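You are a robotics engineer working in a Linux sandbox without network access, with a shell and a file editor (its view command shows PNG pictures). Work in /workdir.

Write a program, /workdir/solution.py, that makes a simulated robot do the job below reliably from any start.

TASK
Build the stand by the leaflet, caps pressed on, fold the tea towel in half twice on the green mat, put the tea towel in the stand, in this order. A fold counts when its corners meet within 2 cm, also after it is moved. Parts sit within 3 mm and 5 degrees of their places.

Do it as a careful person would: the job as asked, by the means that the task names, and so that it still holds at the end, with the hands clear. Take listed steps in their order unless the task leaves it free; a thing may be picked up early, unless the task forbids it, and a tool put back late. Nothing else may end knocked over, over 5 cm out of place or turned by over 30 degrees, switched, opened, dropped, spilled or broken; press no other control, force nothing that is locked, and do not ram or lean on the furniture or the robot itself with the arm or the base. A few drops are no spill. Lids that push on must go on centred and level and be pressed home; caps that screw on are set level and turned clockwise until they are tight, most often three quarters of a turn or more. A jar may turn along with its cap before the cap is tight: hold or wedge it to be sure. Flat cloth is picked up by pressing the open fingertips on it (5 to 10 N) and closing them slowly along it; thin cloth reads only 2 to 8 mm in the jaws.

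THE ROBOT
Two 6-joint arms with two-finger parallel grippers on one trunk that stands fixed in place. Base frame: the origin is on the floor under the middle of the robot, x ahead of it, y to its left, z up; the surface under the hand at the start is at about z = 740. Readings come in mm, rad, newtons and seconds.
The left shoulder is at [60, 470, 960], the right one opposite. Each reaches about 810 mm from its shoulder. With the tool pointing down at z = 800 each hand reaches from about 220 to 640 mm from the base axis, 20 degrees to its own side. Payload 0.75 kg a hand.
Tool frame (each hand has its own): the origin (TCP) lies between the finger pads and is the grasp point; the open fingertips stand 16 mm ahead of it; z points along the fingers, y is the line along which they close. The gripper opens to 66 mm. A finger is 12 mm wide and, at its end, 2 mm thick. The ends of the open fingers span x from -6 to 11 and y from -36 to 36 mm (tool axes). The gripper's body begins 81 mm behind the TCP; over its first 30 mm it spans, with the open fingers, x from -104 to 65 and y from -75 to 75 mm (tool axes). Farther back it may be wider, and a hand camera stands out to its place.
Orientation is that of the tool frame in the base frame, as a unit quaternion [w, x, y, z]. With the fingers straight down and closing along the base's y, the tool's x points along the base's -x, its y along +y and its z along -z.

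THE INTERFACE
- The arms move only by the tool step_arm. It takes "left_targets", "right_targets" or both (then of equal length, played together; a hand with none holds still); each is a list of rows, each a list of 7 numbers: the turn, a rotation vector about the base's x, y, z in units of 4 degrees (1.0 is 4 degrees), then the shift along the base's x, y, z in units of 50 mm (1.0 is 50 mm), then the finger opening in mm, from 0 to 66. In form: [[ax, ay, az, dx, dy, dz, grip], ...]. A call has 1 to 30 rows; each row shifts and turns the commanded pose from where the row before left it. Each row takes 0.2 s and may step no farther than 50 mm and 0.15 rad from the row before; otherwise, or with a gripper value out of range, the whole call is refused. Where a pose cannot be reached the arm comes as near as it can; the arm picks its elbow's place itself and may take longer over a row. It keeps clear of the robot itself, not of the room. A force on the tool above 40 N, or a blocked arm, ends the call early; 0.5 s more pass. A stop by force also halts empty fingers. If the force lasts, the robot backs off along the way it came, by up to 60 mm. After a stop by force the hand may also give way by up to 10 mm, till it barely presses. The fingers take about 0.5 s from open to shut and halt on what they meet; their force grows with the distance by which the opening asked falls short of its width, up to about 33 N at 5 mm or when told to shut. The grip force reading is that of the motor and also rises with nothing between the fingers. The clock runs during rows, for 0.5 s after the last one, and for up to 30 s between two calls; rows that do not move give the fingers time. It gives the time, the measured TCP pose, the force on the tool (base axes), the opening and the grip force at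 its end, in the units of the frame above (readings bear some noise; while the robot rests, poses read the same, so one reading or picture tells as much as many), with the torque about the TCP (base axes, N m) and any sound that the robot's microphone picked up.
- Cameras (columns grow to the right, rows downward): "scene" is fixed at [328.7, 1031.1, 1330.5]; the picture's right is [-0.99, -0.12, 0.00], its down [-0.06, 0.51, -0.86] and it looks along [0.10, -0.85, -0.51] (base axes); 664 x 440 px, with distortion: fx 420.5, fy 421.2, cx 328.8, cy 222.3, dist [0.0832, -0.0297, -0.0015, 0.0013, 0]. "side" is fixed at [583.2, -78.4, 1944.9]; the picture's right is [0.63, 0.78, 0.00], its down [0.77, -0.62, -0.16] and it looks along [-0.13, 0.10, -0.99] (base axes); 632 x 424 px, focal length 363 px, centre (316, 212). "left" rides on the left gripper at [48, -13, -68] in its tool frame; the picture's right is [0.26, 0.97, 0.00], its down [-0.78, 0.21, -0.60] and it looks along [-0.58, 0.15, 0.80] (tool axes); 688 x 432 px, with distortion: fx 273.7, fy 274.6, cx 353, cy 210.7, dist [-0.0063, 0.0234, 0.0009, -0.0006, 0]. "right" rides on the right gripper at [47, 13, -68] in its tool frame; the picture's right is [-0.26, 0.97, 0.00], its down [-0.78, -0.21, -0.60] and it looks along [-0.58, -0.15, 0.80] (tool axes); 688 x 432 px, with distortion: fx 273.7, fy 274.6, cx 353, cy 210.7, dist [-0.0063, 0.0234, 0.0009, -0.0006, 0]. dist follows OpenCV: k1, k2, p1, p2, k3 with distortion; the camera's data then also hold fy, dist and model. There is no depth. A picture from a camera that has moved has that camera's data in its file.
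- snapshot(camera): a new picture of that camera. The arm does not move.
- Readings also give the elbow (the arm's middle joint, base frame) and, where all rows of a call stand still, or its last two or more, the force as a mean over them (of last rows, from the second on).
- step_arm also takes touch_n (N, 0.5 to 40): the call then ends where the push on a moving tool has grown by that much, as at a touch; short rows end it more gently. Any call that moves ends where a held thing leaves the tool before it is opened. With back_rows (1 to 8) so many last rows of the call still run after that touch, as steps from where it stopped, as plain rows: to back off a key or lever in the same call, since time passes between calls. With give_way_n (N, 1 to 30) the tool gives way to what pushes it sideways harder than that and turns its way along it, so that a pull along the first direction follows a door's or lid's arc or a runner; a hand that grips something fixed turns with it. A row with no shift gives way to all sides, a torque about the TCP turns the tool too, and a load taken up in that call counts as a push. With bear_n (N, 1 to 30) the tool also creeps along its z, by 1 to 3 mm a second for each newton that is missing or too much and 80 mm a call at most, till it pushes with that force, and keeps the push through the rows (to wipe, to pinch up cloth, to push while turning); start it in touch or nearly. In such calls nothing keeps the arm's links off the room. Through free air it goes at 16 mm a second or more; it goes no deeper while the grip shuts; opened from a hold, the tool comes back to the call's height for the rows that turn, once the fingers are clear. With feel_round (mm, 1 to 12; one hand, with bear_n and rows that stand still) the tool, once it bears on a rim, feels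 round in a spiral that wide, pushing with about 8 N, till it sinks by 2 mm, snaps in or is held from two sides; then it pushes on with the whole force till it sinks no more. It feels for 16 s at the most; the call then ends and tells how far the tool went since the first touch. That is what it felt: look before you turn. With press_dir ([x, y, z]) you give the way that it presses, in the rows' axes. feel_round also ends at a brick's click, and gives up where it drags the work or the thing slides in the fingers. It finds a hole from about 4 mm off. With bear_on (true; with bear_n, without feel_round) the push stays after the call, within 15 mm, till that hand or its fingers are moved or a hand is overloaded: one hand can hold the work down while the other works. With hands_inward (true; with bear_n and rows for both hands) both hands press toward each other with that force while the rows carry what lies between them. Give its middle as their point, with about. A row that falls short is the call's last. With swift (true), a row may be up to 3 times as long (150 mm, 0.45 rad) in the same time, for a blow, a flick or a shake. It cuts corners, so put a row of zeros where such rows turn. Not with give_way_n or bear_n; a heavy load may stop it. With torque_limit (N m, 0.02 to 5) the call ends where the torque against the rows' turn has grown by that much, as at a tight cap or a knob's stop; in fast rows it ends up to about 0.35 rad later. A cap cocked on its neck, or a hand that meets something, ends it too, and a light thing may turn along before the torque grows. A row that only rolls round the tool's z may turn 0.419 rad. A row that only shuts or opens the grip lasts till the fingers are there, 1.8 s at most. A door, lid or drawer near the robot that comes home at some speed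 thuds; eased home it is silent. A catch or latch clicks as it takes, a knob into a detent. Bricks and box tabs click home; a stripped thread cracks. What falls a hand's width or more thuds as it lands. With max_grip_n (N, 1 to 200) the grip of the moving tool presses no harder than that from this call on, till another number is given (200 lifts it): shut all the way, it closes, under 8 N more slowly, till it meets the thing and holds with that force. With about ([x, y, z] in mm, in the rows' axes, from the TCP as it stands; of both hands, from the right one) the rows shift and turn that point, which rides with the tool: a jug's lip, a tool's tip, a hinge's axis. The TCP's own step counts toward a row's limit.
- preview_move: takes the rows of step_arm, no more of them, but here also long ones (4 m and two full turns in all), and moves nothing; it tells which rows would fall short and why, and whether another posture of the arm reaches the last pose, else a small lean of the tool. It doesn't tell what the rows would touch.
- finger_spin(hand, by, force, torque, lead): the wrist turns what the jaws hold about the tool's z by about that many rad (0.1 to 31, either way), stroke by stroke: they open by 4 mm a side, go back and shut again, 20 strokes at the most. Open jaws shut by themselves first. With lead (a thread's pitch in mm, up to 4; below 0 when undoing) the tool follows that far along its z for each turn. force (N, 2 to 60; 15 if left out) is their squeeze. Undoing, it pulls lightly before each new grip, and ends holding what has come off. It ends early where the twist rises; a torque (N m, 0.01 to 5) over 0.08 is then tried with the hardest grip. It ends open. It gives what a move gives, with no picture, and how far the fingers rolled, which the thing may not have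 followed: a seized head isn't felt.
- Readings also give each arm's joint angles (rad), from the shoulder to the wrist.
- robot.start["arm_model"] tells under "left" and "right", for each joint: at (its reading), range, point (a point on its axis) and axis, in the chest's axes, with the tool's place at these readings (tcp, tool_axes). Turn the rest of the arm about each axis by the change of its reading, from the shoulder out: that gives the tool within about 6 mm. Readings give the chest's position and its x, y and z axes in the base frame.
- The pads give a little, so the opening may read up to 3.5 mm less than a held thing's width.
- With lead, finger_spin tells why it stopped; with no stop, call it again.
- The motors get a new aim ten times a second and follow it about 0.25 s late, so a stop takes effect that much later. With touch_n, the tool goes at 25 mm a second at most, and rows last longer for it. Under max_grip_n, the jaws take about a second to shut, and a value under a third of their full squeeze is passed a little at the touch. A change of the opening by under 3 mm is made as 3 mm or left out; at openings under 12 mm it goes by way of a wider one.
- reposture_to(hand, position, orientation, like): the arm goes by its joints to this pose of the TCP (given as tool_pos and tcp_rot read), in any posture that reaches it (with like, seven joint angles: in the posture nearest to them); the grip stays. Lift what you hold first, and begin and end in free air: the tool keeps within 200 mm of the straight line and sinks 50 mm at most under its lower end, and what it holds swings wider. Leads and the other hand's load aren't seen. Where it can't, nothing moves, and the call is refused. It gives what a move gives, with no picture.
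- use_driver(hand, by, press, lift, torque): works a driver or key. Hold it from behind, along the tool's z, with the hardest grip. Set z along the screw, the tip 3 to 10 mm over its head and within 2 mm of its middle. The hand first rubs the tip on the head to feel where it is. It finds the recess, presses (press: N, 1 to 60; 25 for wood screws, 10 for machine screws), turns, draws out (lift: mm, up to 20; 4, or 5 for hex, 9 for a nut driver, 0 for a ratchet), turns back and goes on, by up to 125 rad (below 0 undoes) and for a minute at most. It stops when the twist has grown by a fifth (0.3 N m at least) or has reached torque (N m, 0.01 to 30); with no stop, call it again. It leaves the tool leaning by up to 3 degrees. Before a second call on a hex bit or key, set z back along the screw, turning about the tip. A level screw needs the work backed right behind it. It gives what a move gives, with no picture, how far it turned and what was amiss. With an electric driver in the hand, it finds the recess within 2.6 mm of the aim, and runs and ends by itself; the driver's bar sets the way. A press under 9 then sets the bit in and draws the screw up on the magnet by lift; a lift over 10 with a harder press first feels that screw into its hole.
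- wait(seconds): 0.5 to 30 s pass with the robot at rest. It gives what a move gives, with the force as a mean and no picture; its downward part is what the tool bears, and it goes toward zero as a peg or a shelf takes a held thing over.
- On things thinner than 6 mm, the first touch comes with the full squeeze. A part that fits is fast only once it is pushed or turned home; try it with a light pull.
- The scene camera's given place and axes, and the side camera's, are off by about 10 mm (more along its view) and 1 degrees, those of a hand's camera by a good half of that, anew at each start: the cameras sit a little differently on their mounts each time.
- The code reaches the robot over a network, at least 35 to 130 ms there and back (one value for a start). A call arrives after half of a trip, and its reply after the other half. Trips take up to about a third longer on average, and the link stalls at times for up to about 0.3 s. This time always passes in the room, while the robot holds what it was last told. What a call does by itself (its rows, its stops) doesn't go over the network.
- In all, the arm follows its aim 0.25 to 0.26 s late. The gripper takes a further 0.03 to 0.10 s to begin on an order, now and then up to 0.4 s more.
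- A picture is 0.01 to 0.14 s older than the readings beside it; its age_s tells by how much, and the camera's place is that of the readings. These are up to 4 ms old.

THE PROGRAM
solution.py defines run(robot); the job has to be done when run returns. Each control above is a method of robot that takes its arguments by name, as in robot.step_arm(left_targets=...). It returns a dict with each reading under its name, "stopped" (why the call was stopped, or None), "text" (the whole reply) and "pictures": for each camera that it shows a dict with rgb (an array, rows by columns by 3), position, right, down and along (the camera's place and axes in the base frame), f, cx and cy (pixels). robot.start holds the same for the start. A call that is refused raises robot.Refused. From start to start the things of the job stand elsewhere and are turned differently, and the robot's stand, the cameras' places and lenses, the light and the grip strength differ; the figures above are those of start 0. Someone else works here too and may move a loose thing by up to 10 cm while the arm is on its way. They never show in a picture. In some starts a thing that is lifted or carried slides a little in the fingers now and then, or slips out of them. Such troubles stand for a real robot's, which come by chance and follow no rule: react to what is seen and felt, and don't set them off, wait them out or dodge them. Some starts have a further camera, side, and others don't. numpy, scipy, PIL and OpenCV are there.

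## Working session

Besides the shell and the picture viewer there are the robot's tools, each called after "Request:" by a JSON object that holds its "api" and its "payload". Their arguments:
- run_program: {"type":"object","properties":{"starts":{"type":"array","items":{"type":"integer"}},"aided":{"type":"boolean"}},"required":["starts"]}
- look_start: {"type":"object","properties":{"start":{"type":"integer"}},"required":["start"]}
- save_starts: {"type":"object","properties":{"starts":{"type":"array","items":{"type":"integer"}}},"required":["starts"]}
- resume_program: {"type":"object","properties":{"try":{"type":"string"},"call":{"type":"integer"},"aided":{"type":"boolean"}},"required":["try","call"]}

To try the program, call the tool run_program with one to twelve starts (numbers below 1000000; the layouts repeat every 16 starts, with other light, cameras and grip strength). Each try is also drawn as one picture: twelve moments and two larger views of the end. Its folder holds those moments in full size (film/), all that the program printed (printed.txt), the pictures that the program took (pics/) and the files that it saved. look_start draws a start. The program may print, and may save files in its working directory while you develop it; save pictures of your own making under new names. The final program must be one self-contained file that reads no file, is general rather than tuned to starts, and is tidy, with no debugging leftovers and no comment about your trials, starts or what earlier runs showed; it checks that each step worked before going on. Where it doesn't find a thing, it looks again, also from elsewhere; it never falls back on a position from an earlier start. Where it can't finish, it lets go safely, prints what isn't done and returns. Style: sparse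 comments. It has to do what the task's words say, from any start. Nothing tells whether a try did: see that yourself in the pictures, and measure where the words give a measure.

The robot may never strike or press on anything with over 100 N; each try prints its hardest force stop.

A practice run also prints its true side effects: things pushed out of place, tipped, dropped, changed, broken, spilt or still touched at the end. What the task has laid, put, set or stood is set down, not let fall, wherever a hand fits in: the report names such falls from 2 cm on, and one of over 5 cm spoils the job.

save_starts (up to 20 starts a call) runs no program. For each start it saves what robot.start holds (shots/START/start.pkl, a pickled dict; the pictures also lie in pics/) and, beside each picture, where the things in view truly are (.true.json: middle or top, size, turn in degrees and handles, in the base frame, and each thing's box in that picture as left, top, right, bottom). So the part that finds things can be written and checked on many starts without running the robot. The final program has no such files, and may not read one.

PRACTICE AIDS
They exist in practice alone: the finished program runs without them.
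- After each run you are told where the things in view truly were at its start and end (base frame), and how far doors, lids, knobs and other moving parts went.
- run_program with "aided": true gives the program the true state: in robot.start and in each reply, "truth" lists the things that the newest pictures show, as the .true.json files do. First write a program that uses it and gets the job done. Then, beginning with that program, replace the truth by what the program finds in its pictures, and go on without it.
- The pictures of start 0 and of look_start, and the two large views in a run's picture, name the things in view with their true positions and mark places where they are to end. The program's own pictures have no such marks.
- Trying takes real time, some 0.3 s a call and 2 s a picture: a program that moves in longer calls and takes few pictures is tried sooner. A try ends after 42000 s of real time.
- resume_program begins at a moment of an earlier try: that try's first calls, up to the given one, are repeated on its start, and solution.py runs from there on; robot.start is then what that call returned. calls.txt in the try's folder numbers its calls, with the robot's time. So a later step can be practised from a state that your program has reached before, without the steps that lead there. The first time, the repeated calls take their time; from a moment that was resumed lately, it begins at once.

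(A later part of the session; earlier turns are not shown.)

```bash
cd /workdir && cat src/a_geom.py src/b_arm.py src/f_hand.py
```

```text
"""Builds the tea towel stand, folds the towel twice and lays it in the stand.

Lengths are in mm. Poses are 4 x 4 matrices in the base frame.
"""
import contextlib
import copy
import functools
import itertools
import re

import cv2
import numpy as np
from scipy.optimize import least_squares
from scipy.spatial.transform import Rotation

import pickle, time, traceback  #dev
LOG = open('log.txt', 'w') if __name__ != 'sol' else None  #dev
KEPT = []  #dev
def say(*a):  #dev
    with np.printoptions(precision=2, suppress=True, linewidth=250):  #dev
        print(*[round(x, 2) if isinstance(x, float) else x for x in a], file=LOG, flush=True)  #dev
def packed(rgb):  #dev
    return cv2.imencode('.jpg', np.ascontiguousarray(rgb[..., ::-1]), [cv2.IMWRITE_JPEG_QUALITY, 95, cv2.IMWRITE_JPEG_SAMPLING_FACTOR, 0x111111])[1]  #dev
def keep(*a):  #dev
    if LOG:  #dev
        with open('log.pkl', 'ab') as f:  #dev
            pickle.dump(a, f)  #dev

TABLE = 740.0
UP = np.array([0.0, 0.0, 1.0])
rad, deg, norm = np.radians, np.degrees, np.linalg.norm


class Trouble(Exception):
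    """A step that did not work."""


# ---------------------------------------------------------------- geometry

def rx(a):
    c, s = np.cos(a), np.sin(a)
    return np.array([[1, 0, 0], [0, c, -s], [0, s, c]])


def ry(a):
    c, s = np.cos(a), np.sin(a)
    return np.array([[c, 0, s], [0, 1, 0], [-s, 0, c]])


def rz(a):
    c, s = np.cos(a), np.sin(a)
    return np.array([[c, -s, 0], [s, c, 0], [0, 0, 1]])


def spin(vector):
    return cv2.Rodrigues(np.asarray(vector, float))[0]


def turn_of(matrix):
    return Rotation.from_matrix(matrix[:3, :3]).as_rotvec()


def frame(position=(0, 0, 0), axes=np.eye(3)):
    pose = np.eye(4)
    pose[:3, :3], pose[:3, 3] = axes, position
    return pose


def inverse(pose):
    return frame(-pose[:3, :3].T @ pose[:3, 3], pose[:3, :3].T)


def apply(pose, points):
    return np.asarray(points, float) @ pose[:3, :3].T + pose[:3, 3]


def shifted(pose, by):
    return frame(pose[:3, 3] + by, pose[:3, :3])


def raised(pose, by):
    return shifted(pose, by * UP)


def blend(a, b, share):
    axes = spin(share * turn_of(b @ inverse(a))) @ a[:3, :3]
    return frame(a[:3, 3] + share * (b[:3, 3] - a[:3, 3]), axes)


def unit(vector):
    return vector / max(norm(vector), 1e-9)


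def wrap(angle, period=2 * np.pi):
    return (angle + period / 2) % period - period / 2


def bearing(vector):
    return np.arctan2(vector[1], vector[0])


def toward(angle):
    return np.array([np.cos(angle), np.sin(angle), 0.0])


def at_height(point, z):
    return np.array([point[0], point[1], z])


def tool_pose(position, heading, pitch=0.0, roll=0.0):
    """Fingers down; the hand camera looks along heading, and pitch leans the fingers that way."""
    return frame(position, rz(heading) @ rx(roll) @ ry(np.pi - pitch))


def heading_of(pose):
    return bearing(pose[:3, 1]) - np.pi / 2


# ---------------------------------------------------------------- arms

UPPER_ARM, FOREARM, HAND = np.array([59.6, 0.0, 300.0]), 300.0, 199.8
TIP = 16.0
OPEN = 66.0
SIDEWAYS = [0, 3, 5]
JOINT_LOW = np.array([-2.0, -1.6, 0.45, -2.6, 0.15, -2.9])
JOINT_HIGH = np.array([2.0, 1.17, 2.95, 2.6, 2.1, 2.9])
FRICTION, LOAD_FRICTION = rad([0.33, 0.1, 0.38, 0.15, 0.1, 0.2]), rad([0, 0.08, 0, 0, 0, 0])
SAG = rad([0.0, 0.13, 0.085, 0.0, 0.0, 0.0])
GIVE = rad([0.25, 0.25, 0.25, 0.8, 0.6, 0.8])


class Arm:
    """Kinematics, calibration and friction state of one arm."""

    def __init__(self, name, start):
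        self.name = name
        self.side = 1 if name == 'left' else -1
        self.shoulder = np.array(start['arm_model'][name]['point'][1]) + start['chest position']
        self.errors = np.zeros(16)
        self.tint = np.ones(3, np.float32)
        self.grip, self.taken = OPEN, None
        self.update(start)
        self.aim, self.steps = self.read.copy(), 0
        self.slack = np.zeros(6)
        self.goal = self.pose
        self.mount = inverse(self.fk(self.read)) @ camera_pose(start['pictures'][name])

    def update(self, reply):
        w, x, y, z = reply[self.name + '_tcp_rot']
        axes = Rotation.from_quat([x, y, z, w]).as_matrix()
        self.read = self.ik(frame(reply[self.name + '_tool_pos'], axes))
        self.opening = reply[self.name + '_grip_width']
        self.force = np.array(reply[self.name + '_contact_force'])

    def fk(self, q):
        upper = rz(q[0]) @ ry(q[1])
        fore = upper @ ry(q[2])
        axes = fore @ rz(q[3]) @ ry(q[4]) @ rz(q[5])
        return frame(self.shoulder + upper @ UPPER_ARM + FOREARM * fore[:, 2] + HAND * axes[:, 2], axes)

    def ik(self, pose):
        wrist = pose[:3, 3] - HAND * pose[:3, 2] - self.shoulder
        upper, crook = norm(UPPER_ARM), np.arctan2(UPPER_ARM[0], UPPER_ARM[2])
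        bend = np.arccos(np.clip((wrist @ wrist - upper ** 2 - FOREARM ** 2) / (2 * upper * FOREARM), -1, 1))
        waist = bearing(wrist)
        lift = (np.arctan2(norm(wrist[:2]), wrist[2]) - crook
                - np.arctan2(FOREARM * np.sin(bend), upper + FOREARM * np.cos(bend)))
        rest = (rz(waist) @ ry(lift + bend + crook)).T @ pose[:3, :3]
        return np.array([waist, lift, bend + crook, bearing(rest[:, 2]),
                         np.arccos(np.clip(rest[2, 2], -1, 1)), np.arctan2(rest[2, 1], -rest[2, 0])])

    def margin(self, pose):
        """How far the nearest joint is from its limit at this pose; below zero it is out of reach."""
        q = self.ik(pose)
        return min((q - JOINT_LOW).min(), (JOINT_HIGH - q).min())

    @staticmethod
    def load(q):
        """Rough gravity torque on each joint, N m."""
        fore = ry(q[1] + q[2])
        hand = fore @ rz(q[3]) @ ry(q[4])
        lever = np.cross(hand[:, 2], -0.7 * UP)
        elbow = lever[1] + 4.1 * fore[0, 2]
        shoulder = elbow + 0.024 * (ry(q[1]) @ UPPER_ARM)[0]
        return np.array([0.0, shoulder, elbow, lever @ fore[:, 2], lever @ hand[:, 1], 0.0])

    def offsets(self, q, errors=None):
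        errors = self.errors if errors is None else errors
        flex = np.r_[0, errors[12:16], 0] * (self.load(q) - [0, 8, 4, 0, 0, 0])
        return rad(errors[:6] + flex)

    def true_camera(self, q, errors=None):
        errors = self.errors if errors is None else errors
        mount = frame(self.mount[:3, 3] + errors[6:9], spin(rad(errors[9:12])) @ self.mount[:3, :3])
        return self.fk(q + self.offsets(q, errors)) @ mount

    @property
    def pose(self):
        return self.fk(self.read + self.offsets(self.read))

    def reading_for(self, pose):
        q = self.ik(pose)
        return q - self.offsets(q)

    def lag(self, q, slack):
        """How far the joints rest from their aim after moving in the directions slack (-1 to 1)."""
        load = self.load(q)
        return SAG * load - slack * (FRICTION + LOAD_FRICTION * np.abs(load))

    def torques(self, q, force):
        """The joint torques, in N m, with which the fingertips exert a force."""
        tip = apply(self.fk(q), TIP * UP)
        return np.array([(apply(self.fk(q + 1e-3 * joint), TIP * UP) - tip) @ force for joint in np.eye(6)])

    def natural_heading(self, point):
        return bearing(point - self.shoulder)


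def camera_pose(picture):
    axes = np.array([picture['right'], picture['down'], picture['along']], float).T
    return frame(picture['position'], Rotation.from_matrix(axes).as_matrix())


class Rig:
    """Moves the arms to true poses and takes pictures."""

    def __init__(self, robot):
        self.robot = robot
        self.left, self.right = Arm('left', robot.start), Arm('right', robot.start)
        self.arms = (self.left, self.right)
        self.clock = 0.0  #dev
        self.calls = 0  #dev
        self.truth = robot.start.get('truth')  #dev

    def note(self, reply):
        for arm in self.arms:
            arm.update(reply)
        self.clock = reply['clock']  #dev
        self.calls += 1  #dev
        self.reply = reply  #dev
        for line in reply['text'].split('\n'):  #dev
            if 'sound' in line.lower() or 'heard' in line.lower(): say('   SOUND', self.calls, line)  #dev
        return reply

    def aim_at(self, arm, q):
        """Gives the arm an absolute aim: steps let its aim drift, and after a stop it is not known."""
        aim = arm.fk(q)
        x, y, z, w = Rotation.from_matrix(aim[:3, :3]).as_quat()
        self.note(self.robot.reposture_to(hand=arm.name, position=aim[:3, 3].tolist(), orientation=[w, x, y, z]))
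        arm.aim, arm.steps = q, 0

    def resync(self, arm, pose):
        q = arm.reading_for(pose)
        arm.goal, arm.slack = pose, np.clip((q - arm.read) / rad(0.3), -1, 1)
        self.aim_at(arm, q - arm.lag(q, arm.slack))

    def send(self, aims, grips=None, **options):
        """Plays joint aims, {arm: [q, ...]}, ramping to any new grips; returns why it was stopped, if it was."""
        count, first = len(next(iter(aims.values()))), 0
        widths = {arm: np.linspace(arm.grip, (grips or {}).get(arm, arm.grip), count + 1)[1:] for arm in aims}
        while first < count:
            rows, part = {}, slice(first, first + 30)
            for arm, path in aims.items():
                poses = [arm.fk(q) for q in [arm.aim] + path[part]]
                rows[arm.name + '_targets'] = [
                    [*(deg(turn_of(b @ inverse(a))) / 4).tolist(), *((b - a)[:3, 3] / 50).tolist(), float(width)]
                    for a, b, width in zip(poses, poses[1:], widths[arm][part])]
                arm.aim, arm.grip, arm.steps = path[part][-1], widths[arm][part][-1], arm.steps + 1
            reply = self.note(self.robot.step_arm(**rows, **options))
            keep('step', self.calls, [(a.name, a.aim.copy(), a.read.copy(), a.force, np.array(reply[a.name + '_moment']), reply.get(a.name + '_mean force'), a.slack.copy()) for a in aims])  #dev
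            stopped = reply['stopped'] or ('out of reach' if 'out of reach' in reply['text'] else None)
            if stopped: say('   STOP', stopped, [l for l in reply['text'].split('\n') if 'reach' in l])  #dev
            slip = re.search(r'row (\d+).*left the tool', stopped or '')
            if slip and grips:
                # Cloth that shifts between moving jaws counts as lost.
                first += int(slip[1])
                for arm in aims:
                    arm.grip = widths[arm][first - 1]
                    self.aim_at(arm, aims[arm][first - 1])
            elif stopped:
                for arm in aims:
                    self.resync(arm, arm.pose)
                return stopped
            else:
                first += 30
        return None

    @staticmethod
    def eased(paths, speed):
        """The places on the paths, counted in poses, of rows that ease in and out."""
        spans = np.max([[max(norm((b - a)[:3, 3]), 270 * norm(turn_of(b @ inverse(a))), 1e-3)
                         for a, b in zip(path, path[1:])] for path in paths], axis=0)
        marks, steps = np.r_[0, np.cumsum(spans)], []
        while sum(steps) < marks[-1]:
            steps.insert(0, min(0.2 * speed, 6.0 * 2 ** min(len(steps), 4)))
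        if len(steps) > 3:
            steps = [steps[0] / 2] + steps
        return np.interp(np.cumsum(steps) / sum(steps) * marks[-1], marks, np.arange(len(marks)))

    def follow(self, paths, speed=180.0, pressing=False, push=None, **options):
        """Moves along {arm: [pose, ...]} together, at no speed a row to each pose.

        push is {arm: the force to exert, one for all poses or one for each}.
        """
        paths = {arm: [arm.goal] + path for arm, path in paths.items()}
        count = len(next(iter(paths.values())))
        places = self.eased(paths.values(), speed) if speed else range(1, count)
        aims, slacks = {}, {}
        for arm, path in paths.items():
            aims[arm] = []
            last, slack = arm.reading_for(path[0]), arm.slack
            for place in places:
                k = min(int(place), count - 2)
                pose = blend(path[k], path[k + 1], place - k)
                q = arm.reading_for(pose)
                if arm.margin(pose) < min(-0.06, arm.margin(path[0]) - 0.01) or abs(q[5] - last[5]) > 1:
                    raise Trouble(f'the {arm.name} arm cannot reach {pose[:3, 3].round()}')
                torque = arm.torques(q, np.resize(push[arm], (count - 1, 3))[min(int(np.ceil(place)), count - 1) - 1]) if push else np.zeros(6)
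                slack = np.clip(slack + (q - last) / rad(0.1), -1, 1)
                slack[1:3] = np.where(np.abs(torque) > 0.3, np.sign(torque), slack)[1:3]
                if pressing:
                    slack[1] = max(slack[1], 0.3)
                last = q
                aims[arm].append(q + GIVE * torque - arm.lag(q, slack))
            slacks[arm] = slack
        aims = self.within_limits(aims)
        for arm, path in paths.items():
            arm.goal, arm.slack = path[-1], slacks[arm]
        return self.send(aims, **options)

    @staticmethod
    def within_limits(aims):
        """Splits the rows that would step too far."""
        out = {arm: [] for arm in aims}
        for row in zip(*aims.values()):
            lasts = [out[arm][-1] if out[arm] else arm.aim for arm in aims]
            pairs = [(arm.fk(a), arm.fk(b)) for arm, a, b in zip(aims, lasts, row)]
            parts = int(max(max(norm((b - a)[:3, 3]) / 47, norm(turn_of(b @ inverse(a))) / 0.143) for a, b in pairs)) + 1
            for arm, a, b in zip(aims, lasts, row):
                out[arm] += [a + (b - a) * (k + 1) / parts for k in range(parts)]
        return out

    def move(self, arm, *poses, speed=180.0):
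        """A free move; a wide turn of the wrist goes the way that its joint allows."""
        if arm.steps > 10 and arm.goal[2, 3] > TABLE + 120:
            with contextlib.suppress(self.robot.Refused):
                self.aim_at(arm, arm.aim)
        path = [arm.goal]
        for pose in poses:
            start, roll = path[-1], (arm.ik(path[-1])[5], arm.ik(pose)[5])
            if abs(roll[1] - roll[0]) > 1.5:
                for share in (0.25, 0.5, 0.75):
                    fingers = unit(start[:3, 2] + share * (pose[:3, 2] - start[:3, 2]))
                    axes = spin(np.cross(start[:3, 2], fingers)) @ start[:3, :3]
                    q = arm.ik(frame(blend(start, pose, share)[:3, 3], axes))
                    path.append(arm.fk(np.r_[q[:5], roll[0] + share * (roll[1] - roll[0])]))
            path.append(pose)
        self.move_together({arm: path[1:]}, speed)

    def move_together(self, paths, speed=180.0, **options):
        stopped = self.follow(paths, speed, **options)
        if stopped:
            raise Trouble(f'a move was stopped: {stopped}')

    def settle(self, *arms, within=1.0, tries=5):
        """Works off what friction left of the way to the goal."""
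        for _ in range(tries):
            aims = {}
            for arm in arms:
                miss = arm.goal @ inverse(arm.pose)
                if max(norm((arm.goal - arm.pose)[:3, 3]), 130 * norm(turn_of(miss))) < within:
                    continue
                q = arm.reading_for(arm.goal)
                due = np.abs(q - arm.read) > within * rad([0.055, 0.055, 0.08, 0.15, 0.15, 0.2])
                way = np.sign(q - arm.read)
                onward = due & (way * arm.slack > 0.99)
                arm.slack = np.where(due, way, arm.slack)
                aim = np.where(onward, arm.aim + q - arm.read, np.where(due, q - arm.lag(q, 0.85 * arm.slack), arm.aim))
                aims[arm] = [(arm.aim + aim) / 2, aim]
            if not aims or self.send(aims):
                break
            say('      settle', *[np.r_[(a.goal - a.pose)[:3, 3], deg(turn_of(a.goal @ inverse(a.pose)))] for a in aims])  #dev

    def home_in(self, arm, pose, within=0.35, tries=14):
        """Comes down onto pose again and again, each time with only the joints that are still off."""
        want = arm.reading_for(pose)
        out, radius = toward(want[0]), norm((pose[:3, 3] - arm.shoulder)[:2])
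        away = rad([0.6, -1.2, -1.3, 0.8, 2.5, 1.0])
        lag, back = arm.lag(want, -np.sign(away)), arm.lag(want, np.sign(away))
        moving, count, still = np.ones(6, bool), np.zeros(6), arm.aim
        for attempt in range(tries):
            rows = [want + away - back] * 2 + [want + share * away - lag for share in (0.5, 0.15, 0)]
            if self.send({arm: [np.where(moving, row, still) for row in rows]}):
                raise Trouble('the hand was stopped above the stand')
            count += moving
            lag += moving * (arm.read - arm.aim - lag) / np.minimum(count, 3)
            still = arm.aim.copy()
            still[SIDEWAYS] = (arm.read - (lag + back) / 2)[SIDEWAYS]
            miss, turn = apply(pose, TIP * UP) - apply(arm.pose, TIP * UP), turn_of(pose @ inverse(arm.pose))[2]
            allowed = within * (1 + 0.08 * attempt)
            swing = miss @ np.cross(UP, out)
            moving[0] = abs(swing) > allowed
            moving[[1, 2, 4]] = abs(miss @ out) > 1.3 * allowed or abs(miss[2]) > 2
            want[0] = arm.read[0] + moving[0] * swing / radius
            twist = turn - (want[0] - arm.read[0])
            moving[3], moving[5] = False, 130 * abs(twist) > allowed
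            want[5] = arm.read[5] - twist
            say('      home', np.array([miss @ out, swing, miss[2], deg(turn)]), moving.astype(int))  #dev
            if not moving.any():
                break
        arm.goal, arm.slack = arm.pose, -np.sign(away)
        arm.slack[SIDEWAYS] = 0
        return still - arm.read

    def jaws(self, arm, opening, rows=1, **options):
        arm.grip = opening
        self.send({arm: [arm.aim] * rows}, **options)
        return arm.opening

    def shoot(self, arm, tag=''):
        reply = self.robot.snapshot(camera=arm.name)
        picture = reply['pictures'][arm.name]
        self.truth = reply.get('truth')  #dev
        shot = Shot(picture, arm)
        say('   shot', self.calls + 1, arm.name, tag, 't', self.clock, arm.pose[:3, 3])  #dev
        self.calls += 1  #dev
        keep('shot', self.calls, tag, arm.name, {**picture, 'rgb': packed(picture['rgb']), 'tint': arm.tint}, arm.errors.copy(), arm.mount, arm.opening, self.truth)  #dev
        return shot


# ---------------------------------------------------------------- looking, taking and setting down

CAMERA_TURN = rad(14.5)
CLEAR = TABLE + 145


def leaned(arm, pose, pivot=None, margin=0.1):
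    """The pose, leaned away from the shoulder about pivot just enough to be in reach."""
    pivot = pose[:3, 3] if pivot is None else pivot
    axis = toward(arm.natural_heading(pivot) - np.pi / 2)
    for angle in rad(np.arange(0, 60, 2.0)):
        option = frame(pivot, spin(axis * angle)) @ shifted(pose, -pivot)
        if arm.margin(option) > margin or arm.ik(option)[4] < JOINT_LOW[4] + margin:
            return option
    return pose


def view_pose(arm, target, heading, distance, slant=9.0, tilt=0.0):
    """The camera faces heading and sees target slant degrees below its picture's top, tilt degrees off the vertical."""
    pose = tool_pose(target, heading - arm.side * CAMERA_TURN)
    sight = rz(heading) @ ry(np.pi - rad(slant)) @ UP
    pose = shifted(pose, -distance * sight - pose[:3, :3] @ arm.mount[:3, 3])
    pose = frame(target, spin(toward(heading - np.pi / 2) * rad(tilt - slant))) @ shifted(pose, -target)
    return leaned(arm, pose, target, 0.15)


def tip_pose(point, heading, pitch=0.0):
    """The tool with the lowest corner of its fingertips at point."""
    pose = tool_pose(point, heading, pitch)
    return shifted(pose, -pose[:3, :3] @ [8 * np.tanh(pitch * 8), 0, TIP])


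def least_pitch(arm, point, heading, margin=0.12):
    for pitch in rad(np.arange(0, 41, 2.5)):
        if arm.margin(tip_pose(point, heading, pitch)) > margin:
            break
    return pitch


def handy(arm, point, heading):
    """heading or its opposite, whichever suits the wrist; it is biased toward the middle of the table."""
    best = arm.natural_heading(point) - 0.25 * arm.side
    return best + wrap(heading - best, np.pi)


class Hands(Rig):
    """Moves that serve every kind of part."""

    def travel(self, arm, *poses, height=CLEAR, opening=None):
        """Goes to the first pose over the given height, and on through the others."""
        start, end = arm.goal, poses[0]
        over = [leaned(arm, raised(pose, height - pose[2, 3]), margin=0.0) for pose in (start, end) if pose[2, 3] < height - 1]
        if opening is not None and start[2, 3] < height - 1:
            self.move(arm, over.pop(0))
        arm.grip = arm.grip if opening is None else opening
        self.move(arm, *over, *poses)

    def rest(self, arm):
        self.travel(arm, tool_pose(arm.shoulder + [280, 0, 20], 0))

    def look(self, arm, target, heading, distance, slant=9.0, tilt=9.0, tag=''):
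        self.travel(arm, view_pose(arm, target, heading, distance, slant, tilt), opening=OPEN if arm.grip else None)
        return self.shoot(arm, tag)

    def grasp(self, arm, pose, opening):
        """Comes down along the fingers and shuts them; returns the width held."""
        back = -pose[:3, 2]
        self.travel(arm, shifted(pose, 45 * back), shifted(pose, 22 * back), opening=opening)
        self.settle(arm, within=2.5, tries=2)
        self.lower(arm, pose)
        arm.taken = pose
        return self.jaws(arm, 0)

    def lower(self, arm, pose):
        """Comes down to pose, the last of the way by the readings."""
        self.move(arm, raised(pose, 5), speed=50)
        for _ in range(2):
            left = arm.pose[2, 3] - pose[2, 3]
            if left > 1.2:
                self.sink(arm, [raised(arm.goal, -min(left - 0.3, 7))], arm.aim - arm.reading_for(arm.goal), 4.0)

    def let_go(self, arm, by=14.0):
        self.jaws(arm, min(arm.opening + by, OPEN))
        arm.taken = None
        self.move(arm, leaned(arm, shifted(arm.goal, -30 * arm.goal[:3, 2]), margin=0.0), speed=100)

    def free_hands(self):
        """Puts back what the hands hold and takes them out of the way."""
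        for arm in sorted(self.arms, key=lambda arm: arm.taken is not None):
            if arm.taken is not None and self.jaws(arm, 0) > 4:
                self.travel(arm, raised(arm.taken, 20))
                self.lower(arm, arm.taken)
            if arm.grip < 1:
                self.let_go(arm)
            self.rest(arm)

    def sink(self, arm, poses, bias, step):
        """Goes through poses in short rows, with the offset of the aim that home_in has found."""
        rows = []
        for a, b in zip([arm.goal] + poses, poses):
            count = int(norm((b - a)[:3, 3]) / step) + 1
            rows += [arm.reading_for(blend(a, b, (k + 1) / count)) + bias for k in range(count)]
        arm.goal = poses[-1]
        return self.send({arm: rows + rows[-1:]})

    def press(self, arm, forces, floor):
        """Pushes straight down with each force in turn, following what gives way until the tool is down to floor."""
        bias = arm.aim - arm.reading_for(arm.goal)
        for force in forces:
            arm.goal = frame(at_height(arm.goal[:3, 3], arm.pose[2, 3]), arm.goal[:3, :3])
            if arm.goal[2, 3] < floor:
                break
            q = arm.reading_for(arm.goal)
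            aim = q + bias + GIVE * arm.torques(q, -force * UP)
            stopped = self.send({arm: [(arm.aim + aim) / 2, aim, aim]})
            say('   press', force, (arm.pose - arm.goal)[:3, 3], deg(turn_of(arm.pose @ inverse(arm.goal))), arm.force)  #dev
            if stopped:
                break

    def drag(self, arm, start, end, heading):
        """Presses the open fingertips on a spot and pulls it along."""
        pitch = max(least_pitch(arm, spot, heading) for spot in (start, end))
        start, end = tip_pose(start, heading, pitch), tip_pose(end, heading, pitch)
        self.travel(arm, raised(start, 40), raised(start, 12), opening=OPEN)
        self.settle(arm, within=2)
        self.move(arm, raised(start, -3), speed=30)
        self.move_together({arm: [raised(end, -3)]}, speed=40, pressing=True)
        self.move(arm, raised(end, 50), speed=100)
```

```bash
cd /workdir && cat src/g_build.py
```

```text
# ---------------------------------------------------------------- building the stand

MIDDLE = np.array([430.0, 0.0, CLOTH])
ACROSS = rz(np.pi / 2)
LEAFLET = [(LONG, frame([0, -DOWEL_Y, 0])), (LONG, frame([0, DOWEL_Y, 0])),
           (SHORT, frame([DOWEL_X, 0, 11], ACROSS)), (SHORT, frame([-DOWEL_X, 0, 11], ACROSS)),
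           (LONG, frame([0, -DOWEL_Y, 22])), (LONG, frame([0, DOWEL_Y, 22])),
           (SHORT, frame([DOWEL_X, 0, 33], ACROSS)), (SHORT, frame([-DOWEL_X, 0, 33], ACROSS)),
           (BOARD, frame([DOWEL_X, 0, 44], ACROSS))]
CAP_SEATS = np.array([[-DOWEL_X, y, SLATS_TOP + CAP_HEIGHT / 2] for y in (-DOWEL_Y, DOWEL_Y)])
CARRY = {'left': TABLE + 50, 'right': BASE + WOOD_TOP + 22}
LEFT_VIEWS = ((300, 420, 5), (410, 330, 5), (520, 430, 5), (640, 350, 12), (750, 400, 25))
RIGHT_VIEWS = ((330, -430, 5), (500, -380, 5))
LEFT_SIDE, RIGHT_SIDE, BOTH_SIDES = ((200, 60), (900, 780)), ((180, -780), (820, -100)), ((180, -780), (900, 780))
PECKS = np.array([[0, 0, 0], [0, 0, 0], [0, 2, 0], [0, -2, 0], [-2, 0, 0], [2, 0, 0]])


def spine(bar, pose):
    return apply(pose, np.linspace(*bar.holes, 40)[2:-2])


class Builder(Hands):
    """Puts the stand together. The left hand passes the parts to the right one by laying them on the mat."""

    def __init__(self, robot):
        super().__init__(robot)
        self.mat = self.swap = self.stand = self.board = None
        self.slats, self.caps, self.built, self.capped = [], [], [], []
        self.troubled = False
        self.trials = []  #dev

    def prepare(self):
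        shots = []
        for arm in self.arms:
            self.resync(arm, tool_pose(arm.shoulder + [260, 0, 40], 0))
        for arm in self.arms:
            for pose in calibration_poses(arm, MIDDLE):
                self.move(arm, pose)
                shots.append(self.shoot(arm, 'cal'))
            self.rest(arm)
        if calibrate(self.arms, shots, MIDDLE) > 1:
            raise Trouble('the hand cameras could not be calibrated')
        self.mat = find_mat(shots)
        self.swap = np.array([self.mat[0, 3] - 154, 0.3 * self.mat[1, 3], TABLE])

    def survey(self, arm, views):
        return [self.look(arm, np.array([x, y, TRAY]), 0, 370, 10, tilt, 'survey') for x, y, tilt in views]

    def survey_parts(self):
        """Finds the loose slats and caps; after a trouble they may lie anywhere."""
        shots, region = self.survey(self.left, LEFT_VIEWS), BOTH_SIDES if self.troubled else LEFT_SIDE
        for arm, views in zip(self.arms, ((), RIGHT_VIEWS)) if self.troubled else ():
            shots += self.survey(arm, [(x, arm.side * 130, 8) for x in (600, 450, 300)] + list(views))
            self.rest(arm)
        fitted = [apply(spot, points) for bar, spot in self.built for points in bar.shape.corners]
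        shots = [shot.without(fitted + [seat + points for seat in CAP_SEATS for points in CAP], self.stand) for shot in shots]
        self.slats, self.caps = find_slats(shots, *region), find_caps(shots, *region)
        say('SLATS', *['%s(%d,%d,%d)%.2f' % (bar.name[0], *pose[:3, 3], merit) for bar, pose, merit in self.slats], np.array(self.caps).ravel())  #dev

    def nearer_arm(self, spot):
        return self.left if spot[1] > -20 else self.right

    def survey_stand(self):
        shots = self.survey(self.right, RIGHT_VIEWS)
        pose, reds = find_stand(shots, self.mat, SLAT_HEIGHT * (len(self.built) // 2), *RIGHT_SIDE)
        if reds < 0.3:
            raise Trouble('the base of the stand was not found')
        self.stand = pose
        return shots

    def stand_shape(self):
        corners = [apply(spot, block) for bar, spot in self.built for block in bar.shape.blocks]
        return stand_shape([(pair.min(0), pair.max(0)) for pair in corners] + [(seat - 11, seat + 11) for seat in self.capped])

    def measure_stand(self, bar=None, held=None):
        """Brings the stand's pose up to date from two close views."""
        for _ in range(2):
            ahead = bearing(self.stand[:, 0])
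            shots = [self.look(self.right, apply(self.stand, spot), ahead + turn, 270, 12, tilt, 'stand')
                     for spot, turn, tilt in (([-100, 60, 0], -0.2, 16), ([100, -60, 0], 1.5, 18))]
            if bar:
                shots = [shot.without(bar.shape.corners, shot.tool @ held) for shot in shots]
            shape = self.stand_shape()
            pose = search(shape, self.stand, shots, np.array([6, 6, 0, 0, 0, 2]))
            pose, support = fit(shape, pose, shots, np.array([3, 3, 1, 0.1, 0.1, 1]))
            say('STAND', pose[:3, 3], float(deg(bearing(pose[:, 0]))), support, 'moved', (inverse(self.stand) @ pose)[:3, 3], deg(turn_of(inverse(self.stand) @ pose)))  #dev
            keep('stand', self.calls, pose, len(self.built))  #dev
            if support > 0.6:
                self.stand = pose
                return shots
            self.survey_stand()
        raise Trouble('the stand was not found')

    def check_stand(self, bar, held):
        """One more look at the stand, with the hand turned as it is for a long slat."""
        shot = self.look(self.right, apply(self.stand, [-100, 60, 0]), bearing(self.stand[:, 0]) - 0.2, 230, 12, 16, 'check')
        shot = shot.without(bar.shape.corners, shot.tool @ held)
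        pose, support = fit(self.stand_shape(), self.stand, [shot], np.array([1, 1, 0.1, 0.05, 0.05, 0.3]))
        say('   check', support, (inverse(self.stand) @ pose)[:3, 3])  #dev
        if support < 0.5 or norm((pose - self.stand)[:2, 3]) > 2:
            self.measure_stand(bar, held)
        elif bar is LONG:
            self.stand = pose

    def measure(self, arm, bar, guess):
        """The pose of the bar that lies nearest to guess."""
        for _ in range(3):
            centre, shots = apply(guess, [0, 0, SLAT_HEIGHT]), []
            for distance, tilt in ((190, 9), (250, 20)):
                shots.append(self.look(arm, centre, handy(arm, centre, bearing(guess[:, 1])), distance, tilt=tilt, tag='bar'))
                if bar is BOARD:
                    found = [find_board(shots[-1], guess)]
                else:
                    found = [slat[1:] for slat in find_slats(shots, centre[:2] - 220, centre[:2] + 220) if slat[0] is bar]
                found = [option for option in found if norm(option[0][:2, 3] - centre[:2]) < 130]
                pose, merit = min(found or [(guess, 0)], key=lambda option: norm(option[0][:2, 3] - centre[:2]))
                say('BAR', bar.name, pose[:3, 3], float(deg(bearing(pose[:, 0]))), float(merit), len(found))  #dev
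                if merit > (0.55 if bar is BOARD else 0.7):
                    break
            if merit < 0.45:
                break
            if norm(pose[:2, 3] - centre[:2]) < 20:
                return pose
            guess = pose
        raise Trouble(f'a {bar.name} is not where it was')

    def take(self, arm, bar, pose):
        """Grips a bar in its middle; returns its pose in the hand."""
        tips = apply(pose, [0, 0, SIGN_TOP - 22 if bar is BOARD else 3.5])
        grip = tool_pose(tips + TIP * UP, handy(arm, tips, bearing(pose[:, 0])))
        grip = leaned(arm, grip, tips, margin=0.03)
        grip = raised(grip, 6 * np.abs(grip[2, :2]).sum())
        width = self.grasp(arm, grip, 22 if bar is BOARD else 32)
        say('TAKE', arm.name, bar.name, width, (inverse(arm.pose) @ pose)[:3, 3], deg(np.arcsin(grip[2, :2])))  #dev
        if abs(width - (7 if bar is BOARD else 17)) > 2.5:
            self.let_go(arm)
            raise Trouble(f'the {arm.name} hand missed a {bar.name}')
        return squared(inverse(arm.pose) @ pose)

    def put(self, arm, held, pose, height, *by_way_of):
        """Sets the held thing down at pose, carrying it at the given height."""
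        tool = pose @ inverse(held)
        self.travel(arm, *by_way_of, raised(tool, height - pose[2, 3]), raised(tool, 20), height=height + (tool - pose)[2, 3])
        self.lower(arm, tool)
        self.let_go(arm)

    def lay_on_swap(self, arm, held):
        pose = frame(self.swap, rz(np.sign(held[0, 0]) * arm.side * np.pi / 2))
        self.put(arm, held, pose, CARRY[arm.name])
        return pose

    def park_board(self):
        """Takes the price board out between the dowels to a bare spot of the table."""
        arm, shots = self.right, self.survey_stand()
        pose = self.measure(arm, BOARD, self.stand @ frame(axes=ACROSS) if self.board is None else self.board)
        footprint = [[x, y, 0] for x in range(-120, 121, 10) for y in (-20, 0, 20)]
        spots = [raised(self.stand @ frame([x, y, 0]), TABLE - BASE) for x, y in ((0, -190), (40, -190), (80, -190), (0, -170))]
        spot = max(spots, key=lambda spot: min(share_of(WOOD, apply(spot, footprint), shots), 0.95))
        held = self.take(arm, BOARD, pose)
        spot = spot if held[0, 0] < 0 else spot @ HALF_TURN
        between = np.abs(apply(inverse(self.stand) @ pose, BOARD.holes)[:, 0]).max() < 70
        height = BASE + 12 if between else CARRY[arm.name]
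        try:
            self.put(arm, held, spot, height, frame(at_height(spot[:3, 3], height + held[2, 3]), arm.goal[:3, :3]))
        finally:
            level = BASE if apply(inverse(self.stand), arm.goal[:3, 3])[1] > -113 else TABLE
            self.board = frame(at_height(arm.goal[:3, 3], level), rz(bearing((arm.goal @ held)[:, 0])))
        self.measure_stand()

    def bring_near(self, arm, bar, pose):
        """Drags a slat that lies beyond a good grip toward the robot, as far as the table is bare."""
        centre = apply(pose, [0, 0, SLAT_HEIGHT])
        heading = arm.natural_heading(centre)
        heading += wrap(bearing(pose[:, 1]) - heading, np.pi)
        ahead = toward(heading)
        shot = self.look(arm, centre - 125 * ahead, heading, 260, 4, 4, 'lane')
        lanes = [spine(bar, shifted(pose, -step * ahead - SLAT_HEIGHT * UP)) for step in range(25, 130, 5)]
        by = -max(10 + 5 * np.cumprod([share_of(WOOD, lane, [shot]) > 0.9 for lane in lanes]).sum(), 20) * ahead
        say('DRAG', centre, by)  #dev
        self.drag(arm, centre + 2 * ahead, centre + 2 * ahead + by, heading)
        return shifted(pose, by)

    def pass_slat(self, bar):
        """Lays a slat of that kind where the right hand takes it: a stray one first, else the nearest."""
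        if not any(slat[0] is bar for slat in self.slats):
            self.survey_parts()
        ranks = {k: (merit < 0.75, pose[1, 3] > 130, norm(pose[:2, 3] - self.left.shoulder[:2]))
                 for k, (kind, pose, merit) in enumerate(self.slats) if kind is bar}
        if not ranks:
            raise Trouble(f'no {bar.name} was found')
        pose = self.slats.pop(min(ranks, key=ranks.get))[1]
        if norm(pose[:2, 3] - self.swap[:2]) < 30:
            return pose
        arm = self.nearer_arm(pose[:3, 3])
        pose = self.measure(arm, bar, pose)
        for _ in range(3):
            grip = leaned(arm, tool_pose(pose[:3, 3] + TIP * UP, bearing(pose[:, 0])), pose[:3, 3], margin=0.03)
            if abs(grip[2, 1]) < np.sin(rad(13)):
                break
            pose = self.measure(arm, bar, self.bring_near(arm, bar, pose))
        pose = self.lay_on_swap(arm, self.take(arm, bar, pose))
        self.rest(arm)
        return pose

    def take_to_mount(self, bar, guess):
        """The right hand takes a bar; returns its exact pose in the hand and the pivot that the camera reads for it."""
        arm = self.right
        pose = self.measure(arm, bar, guess)
        if pose[:3, 0] @ guess[:3, 0] < 0:
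            pose = pose @ HALF_TURN
        held = self.take(arm, bar, pose)
        shot = self.shoot(arm, 'ref')
        pose, support = fit(bar.shape, shot.tool @ held, [shot], np.array([0.01, 1, 0.1, 0.1, 0.1, 0.5]))
        held = inverse(shot.tool) @ pose
        say('HELD', held[:3, 3], float(deg(wrap(bearing(held[:, 0]), np.pi))), deg(held[2, :2]), support)  #dev
        if support < 0.3:
            raise Trouble(f'a {bar.name} does not lie in the hand as it should')
        return held, pivot_in_hand(shot, bar, held)

    def wiggle(self, arm, held, depth, bias):
        """Sinks by depth while the ends of the held bar wander, so that each hole passes over its dowel."""
        start, rows = arm.goal, []
        for k in range(1, 41):
            wrist = frame(-HAND * UP, spin(held[:3, 1] * rad(0.65) * np.sin(np.pi * k / 10))) @ frame(HAND * UP)
            swing = held @ frame(axes=rz(rad(1.3) * np.sin(np.pi * k / 4))) @ inverse(held)
            rows.append(arm.reading_for(raised(start, -depth * k / 40) @ wrist @ swing) + bias)
        arm.goal = raised(start, -depth)
        return self.send({arm: rows})

    def mount(self, bar, spot, held, zero):
        """Threads the held bar on its dowels, the taller one first, and lowers it; False if it is still in the hand."""
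        arm, ends = self.right, bar.holes * [1, 1, 0]
        tool = self.stand @ spot @ inverse(held)
        if bar is not BOARD and tool[:3, 0] @ toward(handy(arm, tool[:3, 3], heading_of(tool))) > 0:
            spot = spot @ HALF_TURN
        tops = np.where(apply(spot, ends)[:, 0] > 0, WOOD_TOP, RED_TOP)

        def pivot(tag):
            return pivot_in_hand(self.shoot(arm, tag), bar, held) - zero

        def heights(angle):
            return apply(inverse(self.stand) @ arm.pose @ pivoted(held, angle), ends)[:, 2]

        self.check_stand(bar, held)
        place = self.stand @ shifted(spot, PECKS[self.misses % len(PECKS)])
        aim = raised(place, tops.max() - spot[2, 3]) @ inverse(held)
        self.travel(arm, raised(aim, 20), height=aim[2, 3] + 20)
        bias, angle = self.home_in(arm, raised(aim, 6), within=0.55), pivot('hover')
        seat = raised(arm.goal, (place @ inverse(held) - arm.goal)[2, 3])
        at = (apply(inverse(self.stand) @ arm.pose @ held, ends) - apply(spot, ends))[:, :2].ravel()  #dev
        if abs(angle) > rad(0.8 if bar is BOARD else 0.5):
            say('SLID')  #dev
            self.move(arm, raised(aim, 30))
            return False
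        for top in np.unique(tops)[::-1]:
            stopped = self.wiggle(arm, held, heights(angle)[tops == top].max() - top + 6, bias)
            if not stopped and heights(angle).min() > top - 4.5 and bar is not LONG:
                self.press(arm, [6, 10], aim[2, 3] - 4)
            angle = pivot('engaged')
            say('PECK', bar.name, self.misses, heights(angle) - tops, float(deg(angle)), at, (apply(inverse(self.stand) @ arm.pose @ held, ends) - apply(spot, ends))[:, :2].ravel(), arm.force)  #dev
            if stopped or heights(angle)[tops == top].max() > top - 2:
                self.misses += 1
                self.move(arm, raised(arm.goal, aim[2, 3] + 35 - arm.goal[2, 3]), speed=60)
                if arm.force[2] > -5.5 or abs(pivot('lifted')) < rad(6):
                    return False
                self.move(arm, raised(aim, -6), speed=60)
                break
        else:
            self.sink(arm, [raised(seat, -2)], bias, 3.0)
            if heights(angle).mean() > spot[2, 3] + 2:
                self.press(arm, [6, 10], seat[2, 3] + 1)
        say('SEAT', heights(0) - spot[2, 3], arm.force, (inverse(self.stand @ spot) @ arm.pose @ held)[:3, 3])  #dev
        seated = heights(0).mean() < spot[2, 3] + 4
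        self.let_go(arm)
        if not seated:
            raise Trouble(f'a {bar.name} sticks on its dowels')
        return True

    def add(self, count):
        """Puts on the part that the leaflet has after so many others."""
        bar, spot = LEAFLET[count]
        if len(self.built) == count:
            self.misses = 0
            guess = self.board if bar is BOARD else self.pass_slat(bar)
            for _ in range(10):
                held, zero = self.take_to_mount(bar, guess)
                if self.mount(bar, spot, held, zero):
                    break
                if bar is BOARD:
                    self.put(self.right, held, self.right.taken @ held, CARRY['right'])
                else:
                    guess = self.lay_on_swap(self.right, held)
                self.measure_stand()
            else:
                raise Trouble(f'a {bar.name} does not go on its dowels')
            self.built.append((bar, spot))
        share = share_of(bar.colour, spine(bar, self.stand @ spot), self.measure_stand())
        say('BUILT', len(self.built), float(share), 'call', self.calls)  #dev
        if share < 0.3:
            self.built.pop()
            raise Trouble(f'a {bar.name} is not in its place')

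    def measure_cap(self, arm, spot):
        for _ in range(3):
            heading = arm.natural_heading(spot)
            shots = [self.look(arm, spot, heading, 160, 14, 12, 'cap')]
            found = find_caps(shots, spot[:2] - 130, spot[:2] + 130)
            if not found:
                break
            aimed, spot = spot, min(found, key=lambda cap: norm(cap - spot))
            if norm(aimed - spot) < 25:
                shots.append(self.look(arm, spot, heading - arm.side * 0.5, 190, 14, 38, 'cap'))
                pose, overlap = cap_pose(shots, spot)
                say('CAP', pose[:3, 3], pose[:3, 2], overlap)  #dev
                if overlap > 0.8:
                    return pose
        raise Trouble('a cap is not where it was')

    def take_cap(self, arm, pose, grip):
        width = self.grasp(arm, grip, 38)
        say('TAKE cap', width, (inverse(arm.pose) @ pose)[:3, 3], deg(np.arcsin(grip[2, :2])))  #dev
        if not 19 < width < 25:
            self.let_go(arm)
            raise Trouble(f'the {arm.name} hand missed a cap')
        held = inverse(arm.pose) @ pose
        held[1, 3] = 0
        return held

    def take_upright_cap(self, arm, pose):
        tips = pose[:3, 3] - 4.5 * UP
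        grip = leaned(arm, tool_pose(tips + TIP * UP, arm.natural_heading(tips)), pose[:3, 3] + 3 * UP, margin=0.03)
        return self.take_cap(arm, frame(pose[:3, 3], rz(heading_of(grip))), grip)

    def turn_cap(self, arm, pose):
        """Takes a cap that is not upright with the hand leaning one way and sets it down leaning the other."""
        centre, head = pose[:3, 3], pose[:3, 2]
        heading = bearing(head) if head[2] > -0.9 else arm.natural_heading(centre)
        way = np.sign(toward(heading) @ toward(handy(arm, centre, heading)))
        grip = tool_pose(centre, handy(arm, centre, heading), -way * rad(33))
        grip = leaned(arm, shifted(grip, -9 * grip[:3, 2]), centre, margin=0.03)
        held = self.take_cap(arm, pose, grip)
        tool = tool_pose(self.swap, -arm.side * np.pi / 2, way * rad(35))
        place = frame(self.swap + [0, arm.side * 100 * (way < 0), 13], (tool @ held)[:3, :3])
        say('TURN', place[:3, 2])  #dev
        self.put(arm, held, place, TABLE + 55)
        return place[:3, 3]

    def pass_cap(self):
        """Stands a cap where the right hand takes it."""
        if not self.caps:
            self.survey_parts()
        if not self.caps:
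            raise Trouble('no cap was found')
        self.caps.sort(key=lambda spot: (spot[1] > 130, norm(spot - self.left.shoulder)))
        spot = self.caps.pop(0)
        arm = self.nearer_arm(spot)
        for _ in range(4):
            pose = self.measure_cap(arm, spot)
            if pose[2, 2] > 0.9:
                break
            spot = self.turn_cap(arm, pose)
        else:
            raise Trouble('a cap does not stand upright')
        if norm(pose[:2, 3] - self.swap[:2]) > 35:
            held = self.take_upright_cap(arm, pose)
            pose = frame(self.swap + CAP_HEIGHT / 2 * UP, rz(arm.natural_heading(self.swap)))
            self.put(arm, held, pose, CARRY[arm.name] + 5)
        self.rest(arm)
        return pose[:3, 3]

    def set_cap(self, seat):
        """Fetches a cap and pushes it onto its dowel as far as the grip allows."""
        arm = self.right
        held = self.take_upright_cap(arm, self.measure_cap(arm, self.pass_cap()))
        for again in (False, True):
            if again:
                self.measure_stand()
            top = apply(self.stand, at_height(seat, RED_TOP))
            heading = arm.natural_heading(top)
            shot = self.look(arm, top, heading, 125, 14, 10, 'stub')
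            stub, overlap = match(STUB, frame(top), [shot], [red_near(shot, top - 5 * UP, 12)], [2, 2, 0, 0])
            if overlap > 0.7:
                break
        cap = shot.tool @ held
        seen, covers = match(CAP, cap, [shot], [red_near(shot, cap[:3, 3], 15)], [1, 1, 0, 0])
        say('STUB', stub[:3, 3] - top, overlap, 'in hand', (inverse(cap) @ seen)[:3, 3], covers)  #dev
        if overlap < 0.7 or covers < 0.8 or norm((seen - cap)[:3, 3]) > 1.6:
            raise Trouble('a cap or its dowel is not where it was')
        aim = frame(stub[:3, 3] + CAP_HEIGHT / 2 * UP, rz(heading - arm.side * CAMERA_TURN)) @ inverse(held)
        self.move(arm, raised(aim, 22))
        bias = self.home_in(arm, raised(aim, 4), within=0.3)
        self.sink(arm, [raised(arm.goal, -4)], bias, 1.0)
        say('   touch', (arm.pose - aim)[:3, 3], arm.force)  #dev
        self.press(arm, [3, 5, 7, 10, 14, 18, 22, 26], aim[2, 3] - (RED_TOP - SLATS_TOP) + 1)
        self.press(arm, [2], 0)
        self.let_go(arm)

    def cap_on(self, seat):
        """The middle of the cap on that seat's dowel, if there is one."""
        try:
            centre = self.measure_cap(self.right, apply(self.stand, seat))[:3, 3]
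        except Trouble:
            return None
        say('CAPPED', centre - apply(self.stand, seat))  #dev
        return centre if norm(centre - apply(self.stand, seat)) < 18 else None

    def add_cap(self, seat):
        arm = self.right
        if not self.troubled or self.cap_on(seat) is None:
            self.set_cap(seat)
        centre = self.cap_on(seat)
        if centre is None:
            raise Trouble('a cap did not stay on its dowel')
        above = tool_pose(centre + (CAP_HEIGHT / 2 + TIP) * UP, arm.natural_heading(centre))
        self.travel(arm, raised(above, 40), raised(above, 14), opening=0)
        self.settle(arm, within=1.5, tries=3)
        self.move(arm, above, speed=30)
        self.press(arm, [5, 12, 20, 26, 30], 0)
        proud = apply(inverse(self.stand) @ arm.pose, TIP * UP)[2] - SLATS_TOP - CAP_HEIGHT
        say('PROUD', proud)  #dev
        self.move(arm, raised(arm.pose, 40), speed=60)
        self.jaws(arm, OPEN)
        if proud > 2:
            raise Trouble('a cap is not home')
        self.capped.append(seat)
        self.measure_stand()
```

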